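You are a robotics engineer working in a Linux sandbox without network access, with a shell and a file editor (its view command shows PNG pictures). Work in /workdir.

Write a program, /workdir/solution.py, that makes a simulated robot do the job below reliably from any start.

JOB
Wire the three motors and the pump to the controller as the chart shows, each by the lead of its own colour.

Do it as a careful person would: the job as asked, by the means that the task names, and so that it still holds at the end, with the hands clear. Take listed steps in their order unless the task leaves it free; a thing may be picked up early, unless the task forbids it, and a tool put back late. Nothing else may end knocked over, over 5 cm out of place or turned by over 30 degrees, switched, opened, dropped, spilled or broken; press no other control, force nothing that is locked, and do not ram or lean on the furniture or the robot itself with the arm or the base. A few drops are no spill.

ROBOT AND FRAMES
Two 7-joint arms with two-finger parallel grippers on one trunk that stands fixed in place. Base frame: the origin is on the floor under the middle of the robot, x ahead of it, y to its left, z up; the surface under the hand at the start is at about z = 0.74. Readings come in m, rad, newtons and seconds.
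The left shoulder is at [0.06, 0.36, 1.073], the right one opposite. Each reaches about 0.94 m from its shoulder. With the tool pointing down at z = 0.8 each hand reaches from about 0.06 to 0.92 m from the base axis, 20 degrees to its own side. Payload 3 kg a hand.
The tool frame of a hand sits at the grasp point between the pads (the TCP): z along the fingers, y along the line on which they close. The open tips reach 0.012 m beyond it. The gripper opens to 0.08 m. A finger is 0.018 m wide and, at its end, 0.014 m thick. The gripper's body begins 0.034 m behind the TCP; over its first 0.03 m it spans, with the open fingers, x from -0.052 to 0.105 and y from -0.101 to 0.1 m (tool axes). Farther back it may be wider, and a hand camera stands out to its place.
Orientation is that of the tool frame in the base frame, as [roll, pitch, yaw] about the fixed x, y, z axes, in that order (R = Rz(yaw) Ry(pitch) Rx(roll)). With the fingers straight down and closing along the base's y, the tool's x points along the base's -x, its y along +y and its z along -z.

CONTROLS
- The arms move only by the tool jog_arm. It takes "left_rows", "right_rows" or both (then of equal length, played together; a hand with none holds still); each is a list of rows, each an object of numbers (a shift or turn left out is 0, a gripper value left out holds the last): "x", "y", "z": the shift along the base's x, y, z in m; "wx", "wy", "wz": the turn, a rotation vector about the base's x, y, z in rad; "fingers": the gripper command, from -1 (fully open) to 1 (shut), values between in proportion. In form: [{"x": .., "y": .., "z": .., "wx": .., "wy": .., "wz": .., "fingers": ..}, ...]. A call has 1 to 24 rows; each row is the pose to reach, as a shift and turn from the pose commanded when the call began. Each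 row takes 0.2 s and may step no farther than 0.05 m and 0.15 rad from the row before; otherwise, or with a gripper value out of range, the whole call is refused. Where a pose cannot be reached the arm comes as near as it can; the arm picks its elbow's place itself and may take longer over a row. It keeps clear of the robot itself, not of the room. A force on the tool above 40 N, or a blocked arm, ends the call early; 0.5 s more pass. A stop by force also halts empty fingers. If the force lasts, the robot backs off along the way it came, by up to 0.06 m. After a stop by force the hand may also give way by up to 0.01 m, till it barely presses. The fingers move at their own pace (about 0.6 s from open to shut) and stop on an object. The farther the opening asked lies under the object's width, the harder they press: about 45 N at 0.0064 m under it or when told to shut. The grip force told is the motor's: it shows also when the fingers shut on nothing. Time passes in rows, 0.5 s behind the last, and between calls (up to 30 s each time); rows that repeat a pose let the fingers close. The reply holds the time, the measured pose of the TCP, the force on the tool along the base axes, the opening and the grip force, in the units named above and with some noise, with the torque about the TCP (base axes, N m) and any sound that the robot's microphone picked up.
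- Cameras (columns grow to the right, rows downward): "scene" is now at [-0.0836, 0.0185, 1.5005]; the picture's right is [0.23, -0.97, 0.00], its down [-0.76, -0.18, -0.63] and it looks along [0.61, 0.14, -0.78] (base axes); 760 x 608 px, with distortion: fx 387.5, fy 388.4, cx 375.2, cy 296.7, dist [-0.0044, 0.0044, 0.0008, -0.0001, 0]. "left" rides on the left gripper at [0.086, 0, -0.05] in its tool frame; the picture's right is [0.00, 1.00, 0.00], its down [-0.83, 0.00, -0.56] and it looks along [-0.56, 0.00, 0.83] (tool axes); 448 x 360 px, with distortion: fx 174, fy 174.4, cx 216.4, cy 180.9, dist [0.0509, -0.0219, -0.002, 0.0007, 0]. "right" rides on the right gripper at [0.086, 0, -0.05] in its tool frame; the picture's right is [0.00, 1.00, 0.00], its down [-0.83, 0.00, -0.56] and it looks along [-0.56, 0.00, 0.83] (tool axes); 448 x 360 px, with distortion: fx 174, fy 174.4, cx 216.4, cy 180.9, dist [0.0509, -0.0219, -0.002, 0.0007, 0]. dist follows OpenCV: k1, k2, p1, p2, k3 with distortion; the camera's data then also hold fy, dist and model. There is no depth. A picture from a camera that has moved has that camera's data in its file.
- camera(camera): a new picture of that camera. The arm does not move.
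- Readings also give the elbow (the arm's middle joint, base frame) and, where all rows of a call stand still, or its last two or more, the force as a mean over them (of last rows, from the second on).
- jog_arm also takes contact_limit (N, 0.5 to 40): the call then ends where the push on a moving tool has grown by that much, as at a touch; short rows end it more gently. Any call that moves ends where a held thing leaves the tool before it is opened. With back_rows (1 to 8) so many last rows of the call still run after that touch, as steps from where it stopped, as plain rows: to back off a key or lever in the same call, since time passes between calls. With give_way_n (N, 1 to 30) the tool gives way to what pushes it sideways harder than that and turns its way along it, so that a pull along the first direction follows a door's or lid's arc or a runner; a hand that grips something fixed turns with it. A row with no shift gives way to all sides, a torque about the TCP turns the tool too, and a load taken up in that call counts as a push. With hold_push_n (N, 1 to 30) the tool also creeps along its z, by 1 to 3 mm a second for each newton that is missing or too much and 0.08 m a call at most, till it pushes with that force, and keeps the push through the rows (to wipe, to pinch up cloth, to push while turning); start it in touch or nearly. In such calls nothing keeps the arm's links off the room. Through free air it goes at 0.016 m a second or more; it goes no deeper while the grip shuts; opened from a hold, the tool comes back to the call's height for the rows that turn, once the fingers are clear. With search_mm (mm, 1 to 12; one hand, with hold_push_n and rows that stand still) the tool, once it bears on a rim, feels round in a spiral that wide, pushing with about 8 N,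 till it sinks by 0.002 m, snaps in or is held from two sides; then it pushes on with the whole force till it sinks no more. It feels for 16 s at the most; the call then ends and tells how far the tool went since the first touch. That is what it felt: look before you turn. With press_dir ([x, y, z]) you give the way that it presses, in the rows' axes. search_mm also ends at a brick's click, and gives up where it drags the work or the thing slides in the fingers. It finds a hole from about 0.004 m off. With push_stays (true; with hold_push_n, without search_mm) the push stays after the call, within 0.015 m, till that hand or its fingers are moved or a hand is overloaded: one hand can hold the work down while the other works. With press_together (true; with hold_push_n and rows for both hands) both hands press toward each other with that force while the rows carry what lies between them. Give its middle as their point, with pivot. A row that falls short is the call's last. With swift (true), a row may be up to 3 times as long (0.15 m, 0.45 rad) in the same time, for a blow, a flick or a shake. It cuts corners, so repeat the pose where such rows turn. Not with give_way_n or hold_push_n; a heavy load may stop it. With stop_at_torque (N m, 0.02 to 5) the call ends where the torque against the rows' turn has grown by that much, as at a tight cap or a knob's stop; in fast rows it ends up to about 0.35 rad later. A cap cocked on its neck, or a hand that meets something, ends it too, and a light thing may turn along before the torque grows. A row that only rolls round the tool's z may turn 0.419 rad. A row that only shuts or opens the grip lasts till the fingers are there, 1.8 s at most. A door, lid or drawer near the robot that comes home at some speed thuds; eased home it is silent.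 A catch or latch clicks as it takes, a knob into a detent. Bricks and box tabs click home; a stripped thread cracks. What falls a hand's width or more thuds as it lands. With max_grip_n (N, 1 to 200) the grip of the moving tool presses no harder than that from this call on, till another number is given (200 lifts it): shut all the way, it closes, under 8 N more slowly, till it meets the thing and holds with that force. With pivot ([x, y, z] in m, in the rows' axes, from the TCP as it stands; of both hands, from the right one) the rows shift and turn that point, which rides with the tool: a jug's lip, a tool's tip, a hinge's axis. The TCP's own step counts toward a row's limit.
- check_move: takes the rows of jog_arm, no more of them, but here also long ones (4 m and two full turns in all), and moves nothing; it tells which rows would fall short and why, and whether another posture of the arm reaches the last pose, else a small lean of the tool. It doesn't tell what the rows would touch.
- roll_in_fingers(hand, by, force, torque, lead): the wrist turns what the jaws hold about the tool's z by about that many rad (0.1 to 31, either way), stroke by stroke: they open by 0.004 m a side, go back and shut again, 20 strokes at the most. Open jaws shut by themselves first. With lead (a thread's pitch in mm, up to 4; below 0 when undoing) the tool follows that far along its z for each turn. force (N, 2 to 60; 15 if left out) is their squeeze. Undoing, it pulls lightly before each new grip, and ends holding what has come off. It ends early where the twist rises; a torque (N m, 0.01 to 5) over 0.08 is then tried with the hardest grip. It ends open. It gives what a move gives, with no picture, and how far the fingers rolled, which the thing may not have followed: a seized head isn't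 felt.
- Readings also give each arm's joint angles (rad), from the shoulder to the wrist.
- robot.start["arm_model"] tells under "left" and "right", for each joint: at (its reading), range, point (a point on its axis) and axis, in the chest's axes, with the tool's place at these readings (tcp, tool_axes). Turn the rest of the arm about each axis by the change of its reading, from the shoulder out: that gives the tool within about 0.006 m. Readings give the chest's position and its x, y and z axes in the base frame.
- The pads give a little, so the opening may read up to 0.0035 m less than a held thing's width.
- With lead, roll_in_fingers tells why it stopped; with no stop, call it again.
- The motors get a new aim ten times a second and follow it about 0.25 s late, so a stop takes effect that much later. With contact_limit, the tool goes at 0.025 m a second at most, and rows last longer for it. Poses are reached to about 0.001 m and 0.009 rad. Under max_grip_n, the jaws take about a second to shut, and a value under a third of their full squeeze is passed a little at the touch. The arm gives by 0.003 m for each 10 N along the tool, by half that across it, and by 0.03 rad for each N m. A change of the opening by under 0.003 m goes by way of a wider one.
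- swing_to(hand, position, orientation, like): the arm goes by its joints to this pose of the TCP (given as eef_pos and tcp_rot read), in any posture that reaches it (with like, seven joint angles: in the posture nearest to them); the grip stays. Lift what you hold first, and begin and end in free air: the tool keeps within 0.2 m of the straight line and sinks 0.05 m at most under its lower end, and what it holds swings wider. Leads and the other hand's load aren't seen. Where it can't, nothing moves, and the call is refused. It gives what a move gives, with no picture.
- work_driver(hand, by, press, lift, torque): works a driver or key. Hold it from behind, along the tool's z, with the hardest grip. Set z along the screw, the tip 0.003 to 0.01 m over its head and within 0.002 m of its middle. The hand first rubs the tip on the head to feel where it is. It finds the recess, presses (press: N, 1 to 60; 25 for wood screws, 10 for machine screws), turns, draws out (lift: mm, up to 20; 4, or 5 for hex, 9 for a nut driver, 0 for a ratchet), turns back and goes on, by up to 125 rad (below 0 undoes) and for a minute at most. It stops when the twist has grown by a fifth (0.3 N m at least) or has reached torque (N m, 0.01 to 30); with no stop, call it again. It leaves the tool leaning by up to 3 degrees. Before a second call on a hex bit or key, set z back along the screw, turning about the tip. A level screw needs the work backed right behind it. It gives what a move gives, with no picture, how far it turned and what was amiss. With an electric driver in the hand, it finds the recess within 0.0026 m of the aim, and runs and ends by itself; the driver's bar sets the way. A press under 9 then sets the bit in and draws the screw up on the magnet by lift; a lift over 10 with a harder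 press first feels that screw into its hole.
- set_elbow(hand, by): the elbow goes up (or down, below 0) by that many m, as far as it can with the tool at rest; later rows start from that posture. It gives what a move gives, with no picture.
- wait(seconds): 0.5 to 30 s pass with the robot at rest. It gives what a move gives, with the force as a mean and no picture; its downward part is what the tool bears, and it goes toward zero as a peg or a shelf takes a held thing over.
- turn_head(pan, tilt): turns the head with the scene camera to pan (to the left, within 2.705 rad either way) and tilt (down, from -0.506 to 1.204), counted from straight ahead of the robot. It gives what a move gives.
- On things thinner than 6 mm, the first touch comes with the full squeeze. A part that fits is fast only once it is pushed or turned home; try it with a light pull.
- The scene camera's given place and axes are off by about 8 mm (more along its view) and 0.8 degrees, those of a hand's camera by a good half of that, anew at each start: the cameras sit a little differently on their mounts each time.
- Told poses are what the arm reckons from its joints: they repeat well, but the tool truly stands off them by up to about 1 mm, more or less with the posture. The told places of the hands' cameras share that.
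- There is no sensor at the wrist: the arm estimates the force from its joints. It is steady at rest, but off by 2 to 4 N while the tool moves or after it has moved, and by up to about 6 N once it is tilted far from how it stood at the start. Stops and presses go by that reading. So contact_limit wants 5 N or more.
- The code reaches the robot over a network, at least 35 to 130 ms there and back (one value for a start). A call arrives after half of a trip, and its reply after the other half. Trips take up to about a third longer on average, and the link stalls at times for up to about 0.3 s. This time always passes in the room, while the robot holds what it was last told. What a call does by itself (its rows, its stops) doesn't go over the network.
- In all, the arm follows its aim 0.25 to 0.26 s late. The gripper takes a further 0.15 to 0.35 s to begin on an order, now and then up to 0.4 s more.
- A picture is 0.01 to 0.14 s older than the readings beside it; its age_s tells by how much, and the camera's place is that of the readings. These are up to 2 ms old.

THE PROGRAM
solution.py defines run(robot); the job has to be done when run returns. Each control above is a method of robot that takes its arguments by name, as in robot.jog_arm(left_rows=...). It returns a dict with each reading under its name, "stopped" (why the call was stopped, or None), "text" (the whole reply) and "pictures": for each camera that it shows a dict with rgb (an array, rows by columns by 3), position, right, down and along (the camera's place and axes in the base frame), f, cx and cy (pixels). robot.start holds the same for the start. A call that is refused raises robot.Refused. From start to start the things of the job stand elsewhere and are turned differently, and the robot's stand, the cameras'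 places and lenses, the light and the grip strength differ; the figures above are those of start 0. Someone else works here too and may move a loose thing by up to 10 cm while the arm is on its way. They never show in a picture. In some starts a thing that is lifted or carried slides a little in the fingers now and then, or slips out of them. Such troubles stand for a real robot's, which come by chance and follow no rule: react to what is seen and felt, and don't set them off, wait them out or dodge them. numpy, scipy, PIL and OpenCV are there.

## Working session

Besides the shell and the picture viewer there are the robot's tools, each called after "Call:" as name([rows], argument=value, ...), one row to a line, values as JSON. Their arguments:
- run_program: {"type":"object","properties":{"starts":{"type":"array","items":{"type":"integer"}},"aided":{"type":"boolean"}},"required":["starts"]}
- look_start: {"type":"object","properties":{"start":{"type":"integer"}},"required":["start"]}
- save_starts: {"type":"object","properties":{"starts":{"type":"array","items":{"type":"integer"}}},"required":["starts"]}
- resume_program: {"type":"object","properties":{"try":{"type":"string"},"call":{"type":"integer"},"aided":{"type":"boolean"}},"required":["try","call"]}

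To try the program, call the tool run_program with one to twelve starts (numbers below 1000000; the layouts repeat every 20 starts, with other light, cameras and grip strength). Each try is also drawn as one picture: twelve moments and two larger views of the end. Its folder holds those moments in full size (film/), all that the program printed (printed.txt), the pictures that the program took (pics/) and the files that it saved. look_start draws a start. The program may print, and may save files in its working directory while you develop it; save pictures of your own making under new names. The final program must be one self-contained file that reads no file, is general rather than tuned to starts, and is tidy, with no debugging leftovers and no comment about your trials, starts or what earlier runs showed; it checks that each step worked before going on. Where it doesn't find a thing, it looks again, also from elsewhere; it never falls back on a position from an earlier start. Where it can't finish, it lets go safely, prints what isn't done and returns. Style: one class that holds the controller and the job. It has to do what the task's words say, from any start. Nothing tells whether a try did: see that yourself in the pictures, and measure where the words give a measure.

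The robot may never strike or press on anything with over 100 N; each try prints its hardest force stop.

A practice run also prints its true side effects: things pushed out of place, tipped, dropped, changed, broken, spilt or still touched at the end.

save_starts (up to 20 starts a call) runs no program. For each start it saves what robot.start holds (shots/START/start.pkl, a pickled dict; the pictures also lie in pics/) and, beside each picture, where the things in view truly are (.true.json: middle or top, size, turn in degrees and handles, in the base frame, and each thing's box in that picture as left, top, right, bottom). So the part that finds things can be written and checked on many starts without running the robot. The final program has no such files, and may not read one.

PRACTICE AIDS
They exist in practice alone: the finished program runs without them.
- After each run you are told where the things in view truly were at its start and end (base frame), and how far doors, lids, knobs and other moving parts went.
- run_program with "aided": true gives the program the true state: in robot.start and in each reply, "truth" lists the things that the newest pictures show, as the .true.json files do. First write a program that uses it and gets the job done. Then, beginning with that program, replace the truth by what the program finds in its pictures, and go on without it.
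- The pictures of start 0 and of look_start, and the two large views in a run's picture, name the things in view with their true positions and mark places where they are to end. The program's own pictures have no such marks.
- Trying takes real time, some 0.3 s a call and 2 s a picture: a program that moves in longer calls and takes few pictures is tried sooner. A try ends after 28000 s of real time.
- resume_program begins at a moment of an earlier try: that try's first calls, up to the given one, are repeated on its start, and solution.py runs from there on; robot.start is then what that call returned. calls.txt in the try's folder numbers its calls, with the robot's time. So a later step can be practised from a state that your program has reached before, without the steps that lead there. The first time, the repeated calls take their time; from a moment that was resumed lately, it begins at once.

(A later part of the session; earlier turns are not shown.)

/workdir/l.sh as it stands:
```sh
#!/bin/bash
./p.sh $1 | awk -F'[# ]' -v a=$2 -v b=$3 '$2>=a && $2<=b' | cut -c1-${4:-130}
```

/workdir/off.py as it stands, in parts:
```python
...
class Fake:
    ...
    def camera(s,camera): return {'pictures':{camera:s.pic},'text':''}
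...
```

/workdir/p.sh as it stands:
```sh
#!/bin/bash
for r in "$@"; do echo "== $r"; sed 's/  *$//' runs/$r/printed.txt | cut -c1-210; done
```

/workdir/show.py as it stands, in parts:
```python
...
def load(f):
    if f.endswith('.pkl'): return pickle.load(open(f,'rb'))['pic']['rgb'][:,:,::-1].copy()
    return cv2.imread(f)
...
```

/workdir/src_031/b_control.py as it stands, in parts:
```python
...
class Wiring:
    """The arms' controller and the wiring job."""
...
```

View /workdir/v/z.png

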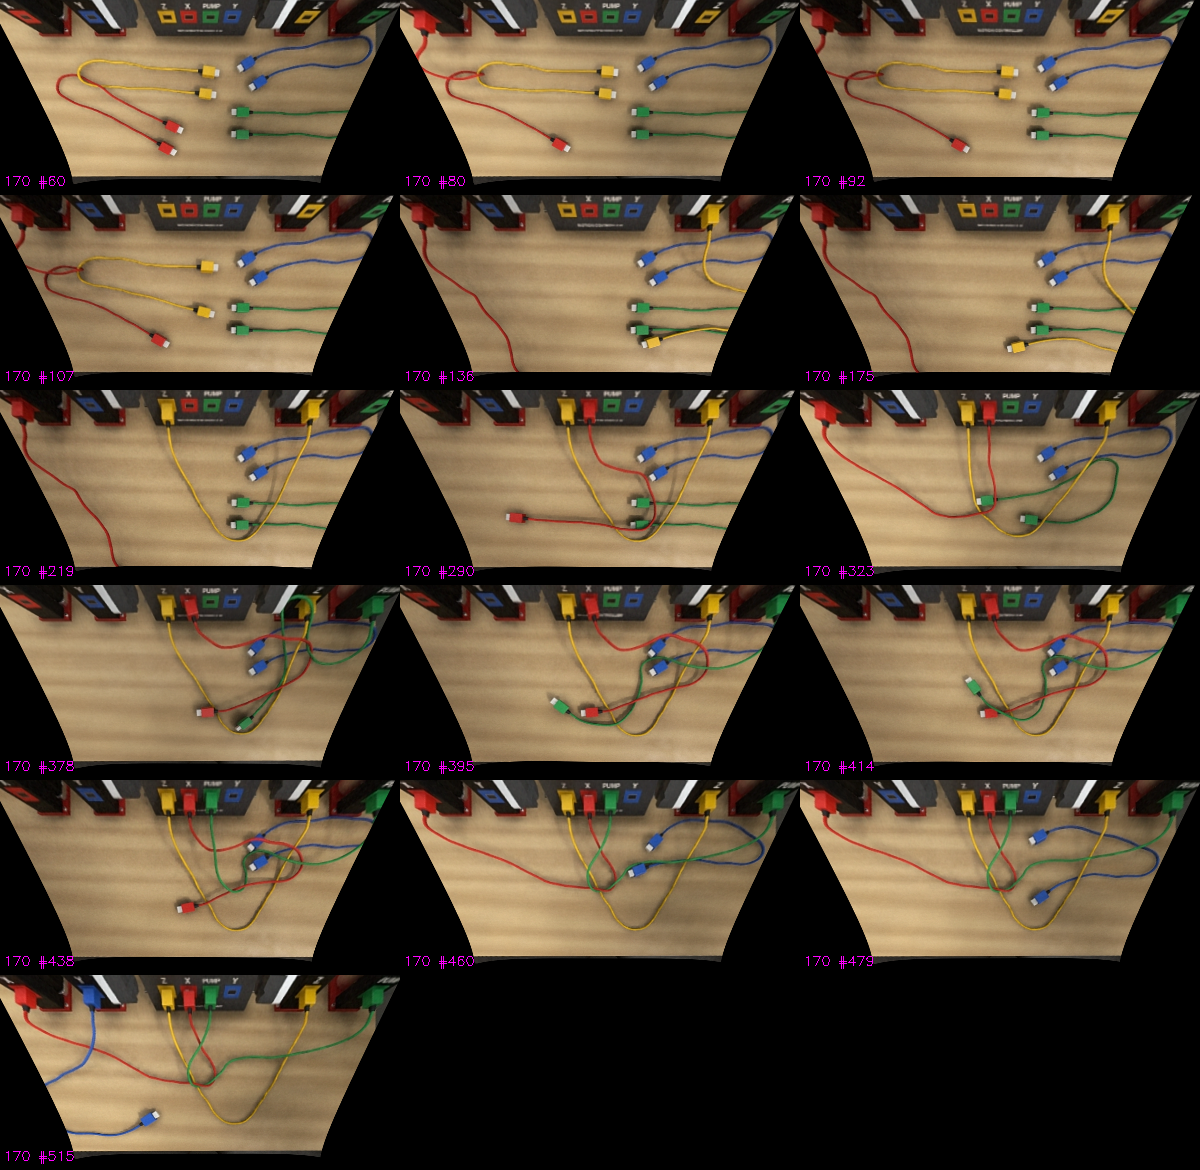

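```bash
cd /workdir && for d in runs/017_* runs/020_* runs/027_* runs/032_*; do echo -n "${d#runs/} "; grep ' I ' $d/printed.txt | tail -1 | cut -c1-100; done; ./l.sh 032_start171 50 260 150;  python3 ov.py 032_start171:0:300 032_start165:200:420
```

```text
017_start33 #295 I g-3.0 y-1.5 b-1.0 g-1.0 r-0.0 y-2.0 b-2.5 r0.5 latched 8
017_start34 #270 I g-2.0 y-1.5 b-2.0 g-0.0 r0.5 y-1.5 b-1.0 r1.5 latched 8
017_start36 #364 I g-3.5 y-1.5 b-1.5 g-1.0 r-0.5 y-1.5 b-1.0 r1.0 latched 8
017_start37 #270 I g-3.5 y-2.0 b-1.5 g-0.0 r-0.5 y-0.5 b-2.5 r-0.0 latched 8
017_start38 #308 I g-3.0 y-2.0 b-1.5 g-0.5 r-0.0 y-1.5 b-2.0 r0.5 latched 8
017_start39 #326 I g-3.5 y-2.0 b-1.5 g-1.5 r-0.5 y-0.5 b-2.0 r2.5 latched 8
017_start44 #308 I g-1.5 y-2.0 b-1.5 g-0.5 r-0.0 y-2.0 b-0.5 r0.5 latched 8
017_start45 #318 I g-3.5 y-1.5 b-1.0 g-0.0 r0.5 y-1.0 b-2.0 r-0.0 latched 8
017_start48 #794 I g-1.5 y-2.0 b-1.0 g-0.5 . y-2.0 b-2.5 r1.0 latched 7
017_start50 #296 I g-3.0 y-1.0 b-2.5 g-1.0 r-0.5 y-1.5 b-2.0 r-1.5 latched 8
020_start61 #317 I g-2.5 y-2.0 b-1.5 g-0.0 r-0.5 y-2.5 b-2.5 r1.0 latched 8
020_start62 #271 I g-3.0 y-1.0 b-0.5 g-0.0 r-0.0 y-1.0 b-3.0 r0.5 latched 8
020_start63 #297 I g-3.5 y-1.5 b-1.5 g-1.0 r-0.0 y-0.5 b-2.0 r1.0 latched 8
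020_start66 #297 I g-4.0 y-0.5 b-2.0 g-1.0 r-0.5 y-1.5 b-3.0 r-0.5 latched 8
020_start67 #280 I g-3.5 y-2.0 b-2.0 g-1.0 r-0.0 y-1.5 b-2.5 r-0.0 latched 8
020_start68 #283 I g-2.0 y-1.0 b-1.0 g-0.5 r-0.0 y-1.0 b-2.0 r0.5 latched 8
020_start69 #281 I g-2.0 y-2.0 b-1.5 g-0.5 r-1.0 y-0.0 b-1.0 r0.5 latched 8
020_start71 #384 I g-4.5 y-3.0 b-3.0 g-0.5 r-1.0 y-0.5 b-3.0 r1.0 latched 8
020_start72 #262 I g-2.5 y-2.0 b-1.0 g-0.5 r-0.5 y-1.0 b-2.0 r0.5 latched 8
020_start75 #381 I g-3.0 . b-2.5 g1.0 r-0.5 . b-4.0 r1.0 latched 6
020_start80 #325 I g-3.0 y-1.5 b-1.0 g-0.0 r-0.0 y-2.0 b-3.0 r-1.0 latched 8
020_start88 #339 I g-2.5 y-1.0 b-2.0 g-0.0 r-0.0 y-1.5 b-2.0 r0.5 latched 8
027_start100 #706 I g1.39 y1.17 b1.52 g1.54 r1.33 y1.30 b1.34 r1.23 latched 8
027_start104 #291 I g1.42 y1.09 b1.54 g1.48 r1.28 y1.18 b1.41 r1.23 latched 8
027_start107 #725 I g1.27 y1.15 b1.48 g1.48 . y1.13 b1.34 . latched 6
027_start108 #746 I g1.40 y1.12 b1.59 g1.63 r1.27 y1.23 b1.32 . latched 7
027_start110 #619 I g1.34 y1.14 b1.41 g1.18 r1.17 y1.23 b1.37 r1.25 latched 8
027_start111 #340 I g1.30 y1.09 b1.45 g1.43 r1.30 y1.27 b1.28 r1.22 latched 8
027_start112 #284 I g1.33 y1.10 b1.45 g1.60 r1.23 y1.15 b1.36 r1.16 latched 8
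027_start115 #694 I g1.38 y1.19 b1.64 g1.07 r0.96 y1.23 b1.46 r1.28 latched 8
027_start119 #481 I g1.30 y1.12 b1.41 g1.54 r1.34 y1.24 b1.39 r1.24 latched 8
027_start120 #844 I g1.27 y1.11 b1.38 g1.40 r1.06 y1.21 b1.40 r1.17 latched 8
027_start135 #779 I g1.39 y1.13 b1.50 g1.39 r1.20 . b1.40 r1.10 latched 7
027_start155 #890 I g1.39 y1.10 b1.61 g1.54 r0.02 y0.96 b1.67 . latched 6
032_start160 #401 I g1.42 y1.14 b1.44 g1.43 r1.17 y1.24 b1.37 r1.19 latched 8
032_start161 #360 I g1.38 y1.06 b1.60 g1.71 r1.25 y1.16 b1.57 r1.18 latched 8
032_start162 #341 I g1.40 y1.11 b1.47 g1.50 r1.19 y1.20 b1.56 r1.22 latched 8
032_start163 #341 I g1.33 y1.13 b1.31 g1.40 r1.17 y1.08 b1.37 r1.18 latched 8
032_start164 #299 I g1.38 y1.09 b1.46 g1.34 r1.15 y1.11 b1.39 r1.26 latched 8
032_start165 #483 I g1.44 y1.18 b1.62 g1.54 r1.31 y1.24 b1.26 r1.18 latched 8
032_start166 #326 I g1.40 y1.13 b1.56 g1.46 r1.23 y1.17 b1.28 r1.17 latched 8
032_start167 #357 I g1.27 y1.13 b1.59 g1.51 r1.26 y1.21 b1.42 r1.14 latched 8
032_start168 #387 I g1.30 y1.15 b1.46 g1.47 r1.26 y1.27 b1.40 r1.19 latched 8
032_start169 #393 I g1.31 y1.09 b1.29 g1.30 r1.21 y1.12 b1.31 r1.20 latched 8
032_start170 #554 I g1.47 y1.11 b1.49 g1.50 r0.87 y1.18 b1.38 r1.13 latched 8
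032_start171 #384 I g1.53 y1.36 b1.56 g1.49 r1.25 y1.13 b1.43 r1.17 latched 8
#51 stand [0.58 0.11 0.74] 0.04 L-R [ 0.7 -1.3  0.6]
#56 S b(123,-110)64 b(83,-128)62 g(128,-43)84 g(85,-46)84 r(219,13)-86 r(175,18)-86 y(66,123)-62 y(105,104)-64
#62  grasp g L t-90 ti0.00 fl11 op38 c2.1 (85,-45) 22.8
#63  lay (189,-65)
#70 S b(123,-110)64 b(83,-128)62 g(189,-66)112 g(128,-42)84 r(219,14)-88 r(175,18)-86 y(105,105)-64 y(66,123)-62
#77  grasp g R t0 ti0.18 c0.0 (129,-46) 17.0
#84   push [2.8 -1.2 -0.9] f0.85[2.0 0.1 -1.6 -0] q -0.5 0.7
#91 S b(122,-107)64 b(82,-125)66 g(188,-158)98 r(218,14)-86 r(175,19)-84 y(67,125)-62 y(106,106)-64
#100  grasp g R t0 ti0.18 c0.1 (189,-164) 17.0
#109   push [2.0 0.2 -0.3] f0.67[2.3 0.0 -1.5 -3] q -0.7 0.7
#116 S b(122,-108)64 b(81,-126)66 r(218,14)-88 r(175,19)-84 y(67,125)-64 y(106,106)-64
#125  grasp r L t0 ti0.18 op28 c0.5 (177,22) 17.2
#134   push [1.1 0.1 -0.3] f0.66[-0.9 -0.0 0.4 -1] q -2.4 -1.1
#142 S b(123,-109)64 b(83,-128)62 r(219,18)-78 y(105,105)-64 y(65,123)-64
#151  grasp r L t0 ti0.18 c0.0 (221,22) 17.0
#160   push [0.1 0.1 0.3] f0.82[-1.1 0.0 0.2 -1] q 2.1 1.3
#167 S b(123,-110)64 b(83,-128)62 y(105,104)-64 y(66,123)-62
#179    ~ None ['heard: pop'] (125,-114,17)
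#181  grasp b L t0 ti0.18 c5.1 e-50 (125,-115) FAILED 1.9
#206 I g0.10 . . g1.50 r1.25 . . r1.19 latched 3
#214  grasp b R t0 ti0.18 op23 c0.0 (18,-289) FAILED 0.0
#220 S b(109,-64)68 b(71,-113)78 g(17,-288)-48 y(67,125)-62 y(106,106)-64
#220  PULL green
#223  grasp g R t0 s0.70 ti0.25 op34 c2.4 (61,-208) 2.3
#228  PULL True (164,-168)
#233 S b(70,-113)80 b(109,-64)68 g(80,-208)-34 y(67,125)-64 y(106,106)-64
#241  grasp g R t0 ti0.18 c0.1 (84,-209) 17.3
#251   push [3.0 -1.4 -1.0] f0.86[0.9 0.1 -1.2 0] q -0.7 1.0
#256 S b(109,-64)68 b(70,-113)78 y(67,125)-62 y(106,106)-64
15
```

View /workdir/v/z.png

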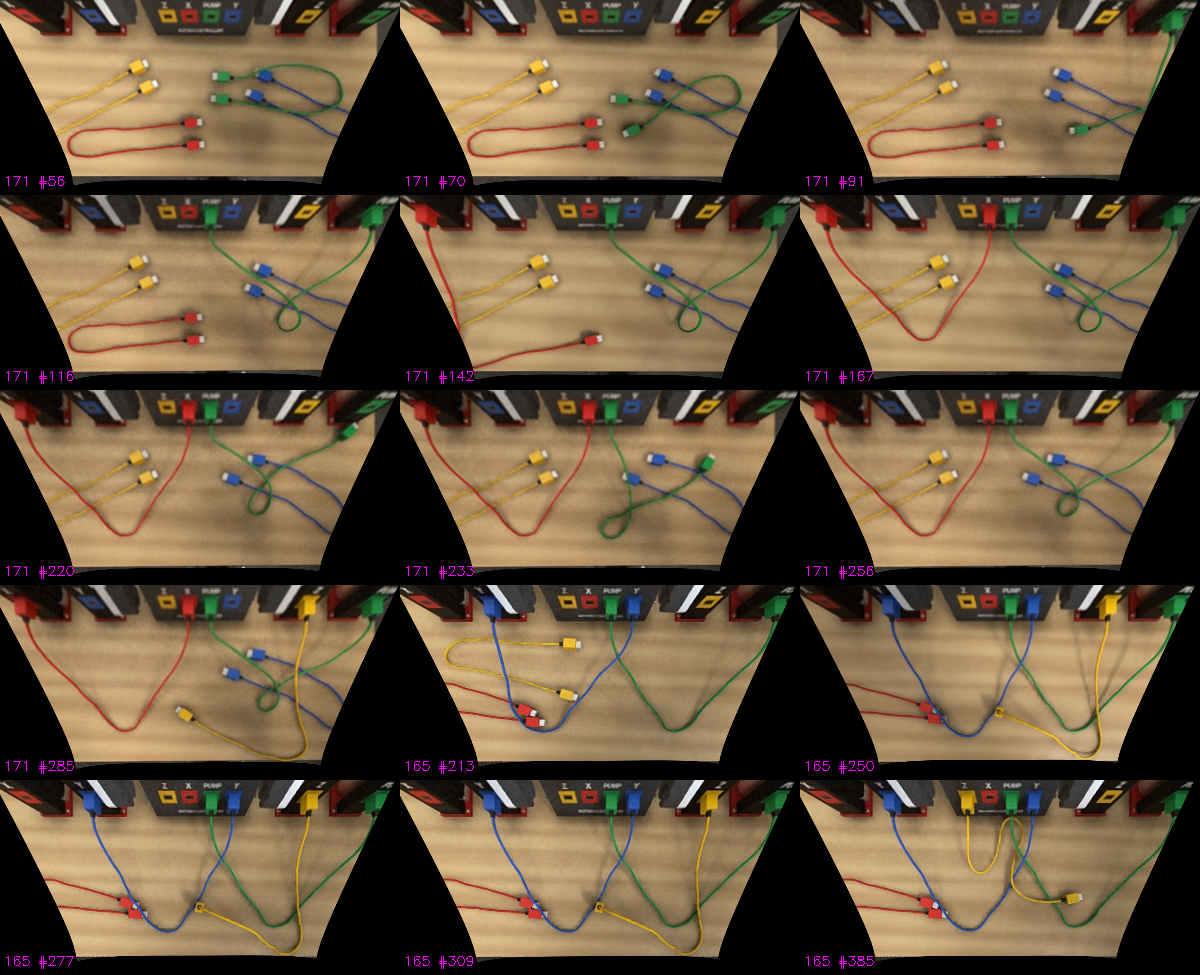

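```bash
cd /workdir && cat pv.py res.py; tail -25 src/x_res.py; cat off.py | head -50
```

```text
# pictures by call number:  pv.py [scale] run:lo:hi ...
from ov import *
args=sys.argv[1:];sc=float(args.pop(0)) if ':' not in args[0] else 1
ims=[]
for a in args:
    run,lo,hi=a.split(':');w,D,F=load_run(run)
    for n in sorted(F):
        if int(lo)<=n<=int(hi):
            v=view_of(w,F[n]);im=bgr(v,.6/np.median(v.rgb[...,0]))
            if sc>1: im=im[200:340,146:286]
            im=cv2.resize(im,None,fx=sc,fy=sc,interpolation=cv2.INTER_CUBIC if sc>1 else cv2.INTER_AREA);cv2.putText(im,run[9:]+' #%d'%n,(3,14),0,.45,(255,0,255),1);ims.append(im)
mont(ims,min(len(ims),4));print(len(ims))
# res.py RUN filled(e.g. 00000001) active  < code : dev build that restores the measured stand, for resume_program
import sys,pickle,subprocess
run,filled,active=sys.argv[1:4]
D=open(f'runs/{run}/data.pkl','rb').read()
code=''.join('        '+l for l in sys.stdin)
s=open('src/x_dev.py').read()
s+='PAD=%d'%(2500*('wire()' in code))+f'''

def run(robot):
    np.set_printoptions(precision=3,suppress=True,linewidth=200)
    w=Dev(robot);D=pickle.loads({D!r})
    w.mount,w.balance,w.stand,w.sockets=D['mount'],D['balance'],D['stand'],D['sockets'];w.set_stand();w.active={active!r}
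    for k,f in zip(w.sockets,{filled!r}):
        k.filled=k.pushed=f=='1';k.cover=1
    w.set_latched({filled.count('1')})
    def tr(c,tag=''):
        for t in w.robot.camera(camera=w.active).get('truth',[]):
            if t['name']==c+' plug' and t['centre'][2]<.78: w.log('T',tag,w.rel(np.array(t['centre']),3),{{k:v for k,v in t.items() if k in ('yaw','tilt','size')}})
    try:
{code}
    finally:
        for k in w.sockets: vars(k).pop('grasp',0)
        pickle.dump(dict(marks=w.marks,mount=w.mount,balance=w.balance,stand=w.stand,sockets=w.sockets),open('data.pkl','wb'))
        w.log('end');print(' '*PAD)
Dev.set_latched=lambda w,n:setattr(w,'sounds',['snap']*n) if hasattr(w,'sounds') else setattr(w,'latched',n)
'''
open('src/x_res.py','w').write(s);subprocess.run(['./mk.sh','x_res'])

def run(robot):
    np.set_printoptions(precision=3,suppress=True,linewidth=200)
    w=Dev(robot);D=pickle.loads(b'\x80\x04\x95\x05\t\x00\x00\x00\x00\x00\x00}\x94(\x8c\x05marks\x94]\x94(K.KDK]KnK\x84K\x9aK\x9cK\x9eK\xa0K\xa2K\xa4K\xb7K\xbaK\xbeK\xc2K\xc4K\xcfK\xdfK\xeeK\xf1M\t\x01M2\x01MH\x01MJ\x01ML\x01M_\x01Ma\x01Me\x01Mg\x01Mi\x01Mk\x01Mm\x01e\x8c\x05mount\x94}\x94(\x8c\x04left\x94\x8c\x16numpy._core.multiarray\x94\x8c\x0c_reconstruct\x94\x93\x94\x8c\x05numpy\x94\x8c\x07ndarray\x94\x93\x94K\x00\x85\x94C\x01b\x94\x87\x94R\x94(K\x01K\x06\x85\x94h\t\x8c\x05dtype\x94\x93\x94\x8c\x02f8\x94\x89\x88\x87\x94R\x94(K\x03\x8c\x01<\x94NNNJ\xff\xff\xff\xffJ\xff\xff\xff\xffK\x00t\x94b\x89C0,\xb8]e\xc6\xc5Z\xbfWiy\xcd\xfe$Y\xbfr\xef\xbbdn*w\xbf8)\xdf\xb9+|\x80\xbf\xe9\x84\x0b;Z3b?\xfc|j\xc0ldp\xbf\x94t\x94b\x8c\x05right\x94h\x08h\x0bK\x00\x85\x94h\r\x87\x94R\x94(K\x01K\x06\x85\x94h\x15\x89C0\xc2*\xae|\x95\xe5w\xbf`j)\xe1\x84fZ?\x98\x88\xdf\x05lb\x80?\xe0\xa2\x98\x7f\x87\xf7v\xbf|\x9ei\xfc\x83\xe7\x8c?v\x13\x86\x10~z\x82\xbf\x94t\x94bu\x8c\x07balance\x94}\x94(h\x05h\x08h\x0bK\x00\x85\x94h\r\x87\x94R\x94(K\x01K\x03\x85\x94h\x12\x8c\x02f4\x94\x89\x88\x87\x94R\x94(K\x03h\x16NNNJ\xff\xff\xff\xffJ\xff\xff\xff\xffK\x00t\x94b\x89C\x0c\xfdP{?\x00\x00\x80?4u~?\x94t\x94bh\x1ah\x08h\x0bK\x00\x85\x94h\r\x87\x94R\x94(K\x01K\x03\x85\x94h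)\x89C\x0c\x99\x83\x80?\x00\x00\x80?(`z?\x94t\x94bu\x8c\x05stand\x94\x8c\x05types\x94\x8c\x0fSimpleNamespace\x94\x93\x94)R\x94}\x94(\x8c\x06centre\x94h\x08h\x0bK\x00\x85\x94h\r\x87\x94R\x94(K\x01K\x03\x85\x94h\x15\x89C\x18"\x93\xc75\x08\xc8\xe5?\xb5\xdc[\xc1\x8e\xae\xbc?\xb9>\x15z\x86\xb0\xe7?\x94t\x94b\x8c\x04axes\x94h\x08h\x0bK\x00\x85\x94h\r\x87\x94R\x94(K\x01K\x03K\x03\x86\x94h\x15\x89CHU\xc3\xe6\xaa\xfb\xff\xef?\xd8\xb8\xd7t\xcc\xa6`?\x00\x00\x00\x00\x00\x00\x00\x00\xd8\xb8\xd7t\xcc\xa6`\xbfU\xc3\xe6\xaa\xfb\xff\xef?\x00\x00\x00\x00\x00\x00\x00\x80\x00\x00\x00\x00\x00\x00\x00\x80\x00\x00\x00\x00\x00\x00\x00\x00\x00\x00\x00\x00\x00\x00\xf0?\x94t\x94bub\x8c\x07sockets\x94]\x94(h6)R\x94}\x94(\x8c\x06colour\x94\x8c\x05green\x94h9h\x08h\x0bK\x00\x85\x94h\r\x87\x94R\x94(K\x01K\x03\x85\x94h\x15\x89C\x18\xde\x0b9\x16\xb5\xbb\xe5?\xcd\x82j\x87\xa9\xb8\xc6\xbf\x80\xf38\xa2i&\xe9?\x94t\x94b\x8c\x06places\x94}\x94h\x1ah\x08h\x0bK\x00\x85\x94h\r\x87\x94R\x94(K\x01K\x03\x85\x94h\x15\x89C\x18\xde\x0b9\x16\xb5\xbb\xe5?\xcd\x82j\x87\xa9\xb8\xc6\xbf\x80\xf38\xa2i&\xe9?\x94t\x94bs\x8c\x06pushed\x94\x88\x8c\x06filled\x94\x88\x8c\tstand_off\x94h\x06\x8c\x06scalar\x94\x93\x94h\x15C\x08\x18\x7fj\xbct\x93h\xbf\x94\x86\x94R\x94h@hCubh6)R\x94}\x94(hK\x8c\x06yellow\x94h9h\x08h\x0bK\x00\x85\x94h\r\x87\x94R\x94(K\x01K\x03\x85\x94h\x15\x89C\x18\xef\xea\xfbF\xe5\xcd\xe5?\xf6|\x9b\xf9\xb4L\xb1\xbf\xf3_\xfe_`\x1e\xe9?\x94t\x94bhS}\x94h\x1ah\x08h\x0bK\x00\x85\x94h\r\x87\x94R\x94(K\x01K\x03\x85\x94h\x15\x89C\x18\xef\xea\xfbF\xe5\xcd\xe5?\xf6|\x9b\xf9\xb4L\xb1\xbf\xf3_\xfe_`\x1e\xe9?\x94t\x94bsh[\x89h\\\x89h]Nh@hCubh6)R\x94}\x94(hK\x8c\x04blue\x94h9h\x08h\x0bK\x00\x85\x94h\r\x87\x94R\x94(K\x01K\x03\x85\x94h\x15\x89C\x18,\xd6\xc6!\xd8\xca\xe5?\nR7\x12m\xa7\xad?4\x0e=\xe0\xec"\xe9?\x94t\x94bhS}\x94(h\x1ah\x08h\x0bK\x00\x85\x94h\r\x87\x94R\x94(K\x01K\x03\x85\x94h\x15\x89C\x18L\x19\xd0\x01\xd9\xc4\xe5?/\xc8=\x03\xbd\xb2\xad?\x98<0\x82l!\xe9?\x94t\x94bh\x05h\x08h\x0bK\x00\x85\x94h\r\x87\x94R\x94(K\x01K\x03\x85\x94h\x15\x89C\x18\r\x93\xbdA\xd7\xd0\xe5?\xe4\xdb0!\x1d\x9c\xad?\xd0\xdfI>m$\xe9?\x94t\x94buh[\x88h\\\x88h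]h_h\x15C\x08\x98\x14\xaeG\xe1zd\xbf\x94\x86\x94R\x94h@hCubh6)R\x94}\x94(hKhLh9h\x08h\x0bK\x00\x85\x94h\r\x87\x94R\x94(K\x01K\x03\x85\x94h\x15\x89C\x18>N\xea%\x82\xc8\xe5?\x06\xab,<\xe3\x02\xb8?h\x839\n=#\xe9?\x94t\x94bhS}\x94(h\x1ah\x08h\x0bK\x00\x85\x94h\r\x87\x94R\x94(K\x01K\x03\x85\x94h\x15\x89C\x18Ia\xab\xce\xac\xc1\xe5?\x13\xbeW\x01\xd0\xfc\xb7?E\xc7\xe3,\x91"\xe9?\x94t\x94bh\x05h\x08h\x0bK\x00\x85\x94h\r\x87\x94R\x94(K\x01K\x03\x85\x94h\x15\x89C\x182;)}W\xcf\xe5?\xf9\x97\x01w\xf6\x08\xb8?\x8c?\x8f\xe7\xe8#\xe9?\x94t\x94buh[\x88h\\\x88h]h_h\x15C\x08\xd0\xa9\xf1\xd2MbP?\x94\x86\x94R\x94h@hCubh6)R\x94}\x94(hK\x8c\x03red\x94h9h\x08h\x0bK\x00\x85\x94h\r\x87\x94R\x94(K\x01K\x03\x85\x94h\x15\x89C\x18\xc9,v\xf8@\xc7\xe5?.NF\xda.\x9a\xc0?X\xd5\xdc;\xfb"\xe9?\x94t\x94bhS}\x94(h\x1ah\x08h\x0bK\x00\x85\x94h\r\x87\x94R\x94(K\x01K\x03\x85\x94h\x15\x89C\x18g\x08s\x13\x83\xbe\xe5?\x99!F\x0c\xa5\x8d\xc0?94\x05\x10\x1d#\xe9?\x94t\x94bh\x05h\x08h\x0bK\x00\x85\x94h\r\x87\x94R\x94(K\x01K\x03\x85\x94h\x15\x89C\x18+Qy\xdd\xfe\xcf\xe5?\xc2zF\xa8\xb8\xa6\xc0?vv\xb4g\xd9"\xe9?\x94t\x94buh[\x88h\\\x88h]h_h\x15C\x08`\xaa\xf1\xd2Mb@\xbf\x94\x86\x94R\x94h@hCubh6)R\x94}\x94(hKheh9h\x08h\x0bK\x00\x85\x94h\r\x87\x94R\x94(K\x01K\x03\x85\x94h\x15\x89C\x18\x88\xfb\x11I\xf0\xc5\xe5?\xb9\x90\xe0\xb1\xa6.\xc5?0u\x07\x0f6"\xe9?\x94t\x94bhS}\x94(h\x1ah\x08h\x0bK\x00\x85\x94h\r\x87\x94R\x94(K\x01K\x03\x85\x94h\x15\x89C\x18\xe1rS^n\xbd\xe5?\xd5\x9f\xabf\xb4\x1b\xc5?e\x00\x8d\n\xe0"\xe9?\x94t\x94bh\x05h\x08h\x0bK\x00\x85\x94h\r\x87\x94R\x94(K\x01K\x03\x85\x94h\x15\x89C\x18/\x84\xd03r\xce\xe5?\x9d\x81\x15\xfd\x98A\xc5?\xfc\xe9\x81\x13\x8c!\xe9?\x94t\x94buh[\x89h\\\x89h]Nh@hCubh6)R\x94}\x94(hKhuh9h\x08h\x0bK\x00\x85\x94h\r\x87\x94R\x94(K\x01K\x03\x85\x94h\x15\x89C\x18\nR\x11\xbb\x08\xc8\xe5?\x18z\xc6yQ\xaf\xd2?\x81\xea\xfa\n\x87\x1e\xe9?\x94t\x94bhS}\x94h\x05h\x08h\x0bK\x00\x85\x94h\r\x87\x94R\x94(K\x01K\x03\x85\x94h\x15\x89C\x18\nR\x11\xbb\x08\xc8\xe5?\x18z\xc6yQ\xaf\xd2?\x81\xea\xfa\n\x87\x1e\xe9?\x94t\x94bsh[\x88h\\\x88h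]h_h\x15C\x08\x0c\xaa\xf1\xd2Mbp\xbf\x94\x86\x94R\x94h@hCubh6)R\x94}\x94(hKh\xa6h9h\x08h\x0bK\x00\x85\x94h\r\x87\x94R\x94(K\x01K\x03\x85\x94h\x15\x89C\x18\x81\x03\xbd\x0c\x13\xce\xe5?\x80\xdb\xa7\xd3<\xc3\xd9?9\xc7nF\xa6\x1a\xe9?\x94t\x94bhS}\x94h\x05h\x08h\x0bK\x00\x85\x94h\r\x87\x94R\x94(K\x01K\x03\x85\x94h\x15\x89C\x18\x81\x03\xbd\x0c\x13\xce\xe5?\x80\xdb\xa7\xd3<\xc3\xd9?9\xc7nF\xa6\x1a\xe9?\x94t\x94bsh[\x88h\\\x88h]h_h\x15C\x08\xd0\xa9\xf1\xd2MbP?\x94\x86\x94R\x94h@hCubeu.')
    w.mount,w.balance,w.stand,w.sockets=D['mount'],D['balance'],D['stand'],D['sockets'];w.set_stand();w.active='right'
    for k,f in zip(w.sockets,'10011001'):
        k.filled=k.pushed=f=='1';k.stand_off=0
    w.set_latched(4)
    def tr(c,tag=''):
        for t in w.robot.camera(camera=w.active).get('truth',[]):
            if t['name']==c+' plug' and t['centre'][2]<.78: w.log('T',tag,w.rel(np.array(t['centre']),3),{k:v for k,v in t.items() if k in ('yaw','tilt','size')})
    try:
        w.wire();w.park(w.active)
        k=w.sockets[6];g=w.seated_grasp(k,k) if k.filled else None
        if g and w.close_on(k,g):
            p=w.pops
            for f in (4,6,8,10,12,15,18,22):
                w.jog(g.hand,[w.pose[g.hand]]*4,hold_push_n=f,press_dir=(-w.inward).tolist());w.log('pull',f,w.reply.get(g.hand+'_mean force'))
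                if w.pops>p: break

    finally:
        for k in w.sockets: vars(k).pop('grasp',0)
        pickle.dump(dict(marks=w.marks,mount=w.mount,balance=w.balance,stand=w.stand,sockets=w.sockets),open('data.pkl','wb'))
        w.log('end');print(' '*PAD)
Dev.set_latched=lambda w,n:setattr(w,'sounds',['snap']*n) if hasattr(w,'sounds') else setattr(w,'latched',n)
import glob,json,pickle,sys,os,time
exec(open('src/a_vision.py').read()+open('src/b_control.py').read()+(open('src/c_job.py').read() if os.path.exists('src/c_job.py') else ''))
np.set_printoptions(precision=4,suppress=True,linewidth=200)
def loadpic(f):
    p=json.load(open(f[:-4]+'.json')); p['rgb']=cv2.imread(f)[:,:,::-1].copy(); return p
class Fake:
    def __init__(s): s.start=pickle.load(open('shots/0/start.pkl','rb')); s.pic=None
    def camera(s,camera): return {'pictures':{camera:s.pic},'text':''}
def fake():
    return Wiring(Fake())
def view_of(w,f,cam=None):
    w.robot.pic=loadpic(f) if isinstance(f,str) else f
    h=cam or f[:-4].split('_')[-1];w.camera[h]=carried(camera_frame(w.robot.pic),w.tool(h),ORIGIN)
    return w.look(h)
def files(run,cam): return sorted(glob.glob(f'runs/{run}/pics/*_{cam}.png'),key=lambda f:int(os.path.basename(f).split('_')[0]))
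def mont(ims,nc,name='v/z.png'):
    H=max(i.shape[0] for i in ims);W=max(i.shape[1] for i in ims);nr=(len(ims)+nc-1)//nc
    o=np.zeros((H*nr,W*nc,3),np.uint8)
    for k,i in enumerate(ims): o[k//nc*H:k//nc*H+i.shape[0],k%nc*W:k%nc*W+i.shape[1]]=i
    cv2.imwrite(name,o)
def bgr(v,g=1.3): return np.uint8(np.clip(v.rgb[...,::-1]*255*g,0,255)).copy()
def layimg(v):
    L=v.layers;C=dict(red=(0,0,255),blue=(255,0,0),green=(0,200,0),yellow=(0,230,230),pale=(255,255,255),dark=(90,0,90),wood=(60,80,100))
    return np.uint8(np.clip(sum(L[k][...,None]*np.array(c) for k,c in C.items()),0,255))
```

```bash
cd /workdir && python3 pv.py 032_start170:324:336 032_start168:322:330 032_start171:168:178
```

```text
6
```

View /workdir/v/z.png

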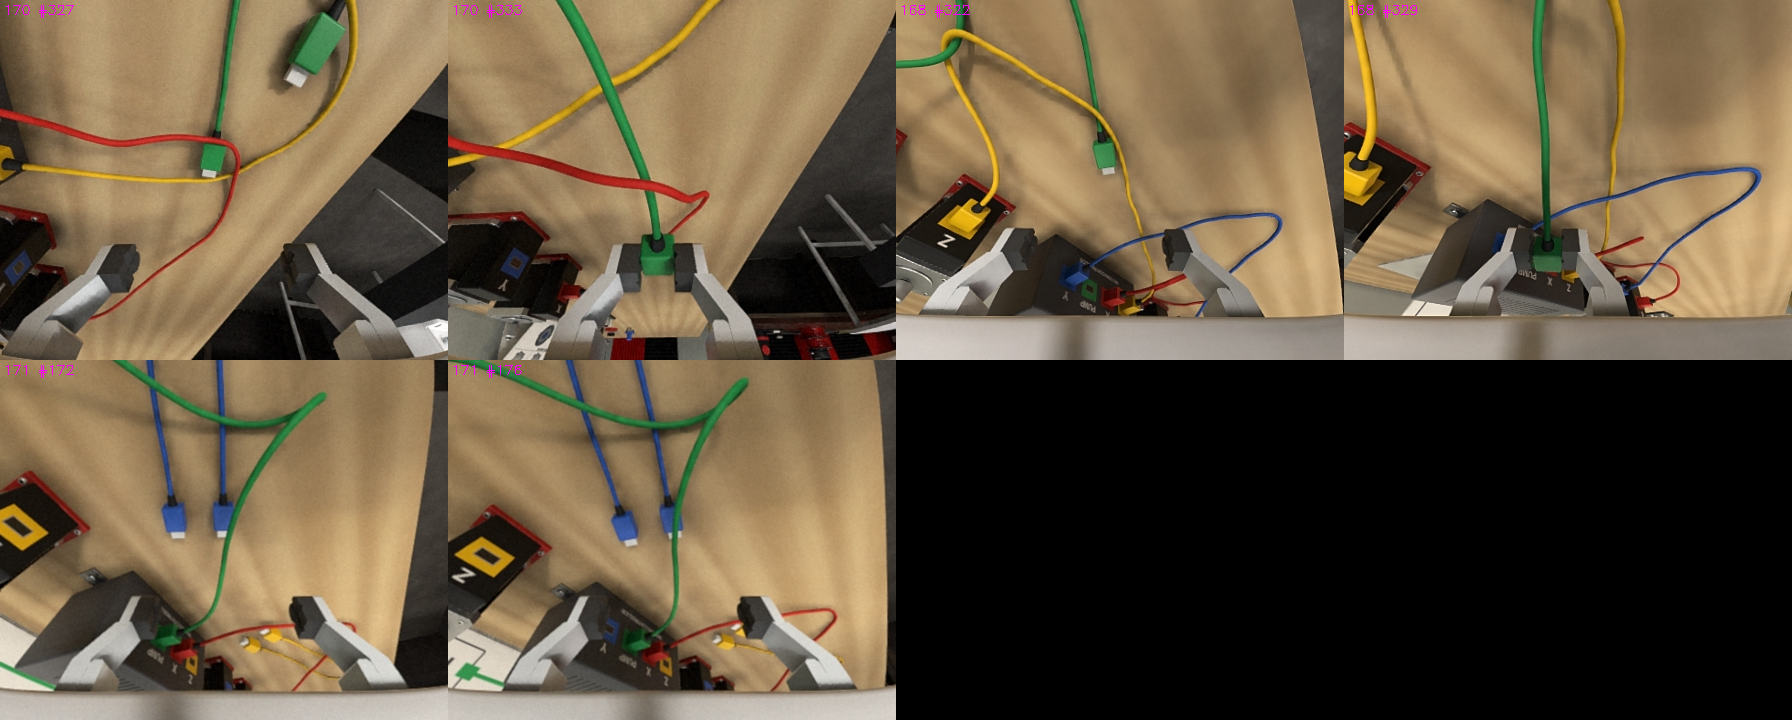

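```bash
cd /workdir && cat > t20.py <<'E'
from off import *
for d in sorted(glob.glob('shots/*'))[:6]:
    f=Fake();f.start=pickle.load(open(d+'/start.pkl','rb'));w=Wiring(f);print(d,w.camera['left'].centre,w.camera['left'].axes[:,2],w.camera['right'].centre)
E
python3 t20.py; grep -n "" runs/032_start170/calls.txt | sed -n '318,324p;536,542p' | cut -c1-120; ./l.sh 032_start168 50 400; python3 ov.py 032_start168 032_start160:0:330
```

```text
shots/0 [ 0.0873  0.0013 -0.0501] [-0.5631 -0.001   0.8264] [ 0.0865 -0.0011 -0.0506]
shots/1 [ 0.0862  0.0014 -0.0502] [-0.5626  0.0011  0.8268] [ 0.0872 -0.0005 -0.0504]
shots/10 [ 0.0856  0.0018 -0.0504] [-0.5618  0.0004  0.8273] [ 0.0878  0.     -0.0505]
shots/11 [ 0.0877  0.001  -0.0498] [-0.5611  0.0015  0.8278] [ 0.0864 -0.0011 -0.0506]
shots/12 [ 0.0852  0.0012 -0.0503] [-0.562  -0.0016  0.8271] [ 0.0874  0.0002 -0.0506]
shots/13 [ 0.0875  0.0007 -0.0505] [-0.5608  0.0014  0.828 ] [ 0.0864 -0.0016 -0.0506]
318:318 533.4 s jog_arm
319:319 536.1 s jog_arm
320:320 537.2 s wait
321:321 537.9 s jog_arm
322:322 539.0 s wait
323:323 539.0 s camera
324:324 544.2 s jog_arm
536:536 911.0 s jog_arm
537:537 912.3 s jog_arm
538:538 913.7 s jog_arm
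539:539 915.6 s jog_arm
540:540 916.7 s wait
541:541 917.4 s jog_arm
542:542 918.5 s wait
#64 stand [0.629 0.11  0.74 ] 0.05 L-R [ 0.  -1.   0.2]
#67 S b(32,-56)66 b(73,-40)66 g(153,-131)82 g(197,-125)84 r(184,43)-120 r(222,65)-122 y(71,110)-88 y(29,113)-82
#77  grasp r L t0 ti0.18 c0.0 (182,47) 17.3
#86   push [2.7 0.5 -1.0] f0.79[0.4 -0.1 0.2 -1] q -0.7 1.0
#93 S b(32,-56)66 b(73,-40)66 g(153,-131)82 g(197,-126)82 r(215,76)-128 y(29,113)-82 y(72,110)-86
#102  grasp y L t90 ti0.00 fl11 op38 c2.0 (72,110) 22.8
#105  lay (136,96)
#112 S b(32,-56)66 b(73,-40)66 g(153,-131)84 g(197,-126)82 r(215,77)-128 y(134,95)-112 y(29,112)-82
#114    ~ SWING [ 1.9  0.6 -2.5  2.7  0.4  1.  -1. ] [-0.2 -0.5 -0.4  2.7 -0.2  0.9 -0.5]
#122  grasp y R t180 s0.30 ti-0.30 c2.8 (133,102) 17.1
#126  layout (170,14) UNHOOK
#145   push [1.1 -1.3 0.0] f0.91[1.9 -0.9 -0.8 -8] q 0.3 -0.6
#151 S b(73,-40)66 b(31,-55)68 g(154,-132)82 g(197,-126)82 r(267,97)-176 y(181,-9)50
#160  grasp y R t0 ti0.18 c0.0 (185,-12) 17.3
#169   push [0.6 0.2 -0.3] f0.61[-0.2 0.6 0.2 3] q -0.2 -0.0
#176 S b(73,-40)66 b(32,-55)66 g(154,-132)82 g(194,-124)86 r(268,97)-176
#186  grasp r L t0 ti0.18 c0.0 (263,97) 17.3
#200   push [0.2 0.1 0.6] f0.79[0.3 -0.1 -0.4 -4] q -1.0 1.1
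#207 S b(31,-56)66 b(73,-41)64 g(153,-132)84 g(193,-124)90
#217  grasp b L t-90 ti0.30 fl10 op38 c2.6 (72,-39) 22.8
#220  lay (122,-50)
#228    ~ SWING [ 1.8  0.6 -2.5  2.7  0.4  1.  -1. ] [-0.2 -0.5 -0.4  2.7 -0.2  0.9 -0.4]
#233 S b(31,-56)66 b(123,-51)76 g(153,-132)84 g(194,-123)86
#239  grasp b L t0 ti0.18 c0.0 (124,-55) 17.3
#242  layout (190,26)
#255   push [2.5 0.8 2.4] f0.83[1.8 -0.1 -1.0 -9] q -0.1 0.1
#272 S b(164,1)-60 g(153,-133)82 g(193,-123)84/1.14
#280  grasp b L t0 ti0.05 fl5 c3.0 (166,2) 17.3
#287   push [0.8 0.6 0.2] f0.79[-2.0 0.0 2.7 -1] q -0.1 -0.0
#298 S g(153,-133)82 g(193,-123)86/1.13
#305  grasp g R t0 ti0.05 fl5 op28 c4.6 e30 (155,-135) 17.3
#312   push [0.7 0.9 -0.2] f0.83[0.7 0.7 -0.9 -4] q -0.5 0.5
#319 S g(128,-139)60
#325  grasp g R t0 s-0.17 ti0.18 fl5 c4.0 (131,-142) 17.3
#329   UNSOUND f0.53[14.7 0.9 3.5 4] (94,-83,88)
#329  lay (178,-114)
#340 S g(167,-88)84
#348  grasp g R t0 ti0.05 fl5 c2.7 (168,-92) 17.3
#351    ~ the held thing left the tool; the commanded pose is now the   (169,-93,72)
#351  lay (216,-98)
#356 S g(164,-80)80
#362  grasp g R t0 ti0.05 fl5 c2.7 (165,-83) 17.1
#373   push [1.1 0.4 0.2] f0.85[1.7 0.6 -0.4 -2] q -0.1 0.1
#387 I g1.30 y1.15 b1.46 g1.47 r1.26 y1.27 b1.40 r1.19 latched 8
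#390 end
21
```

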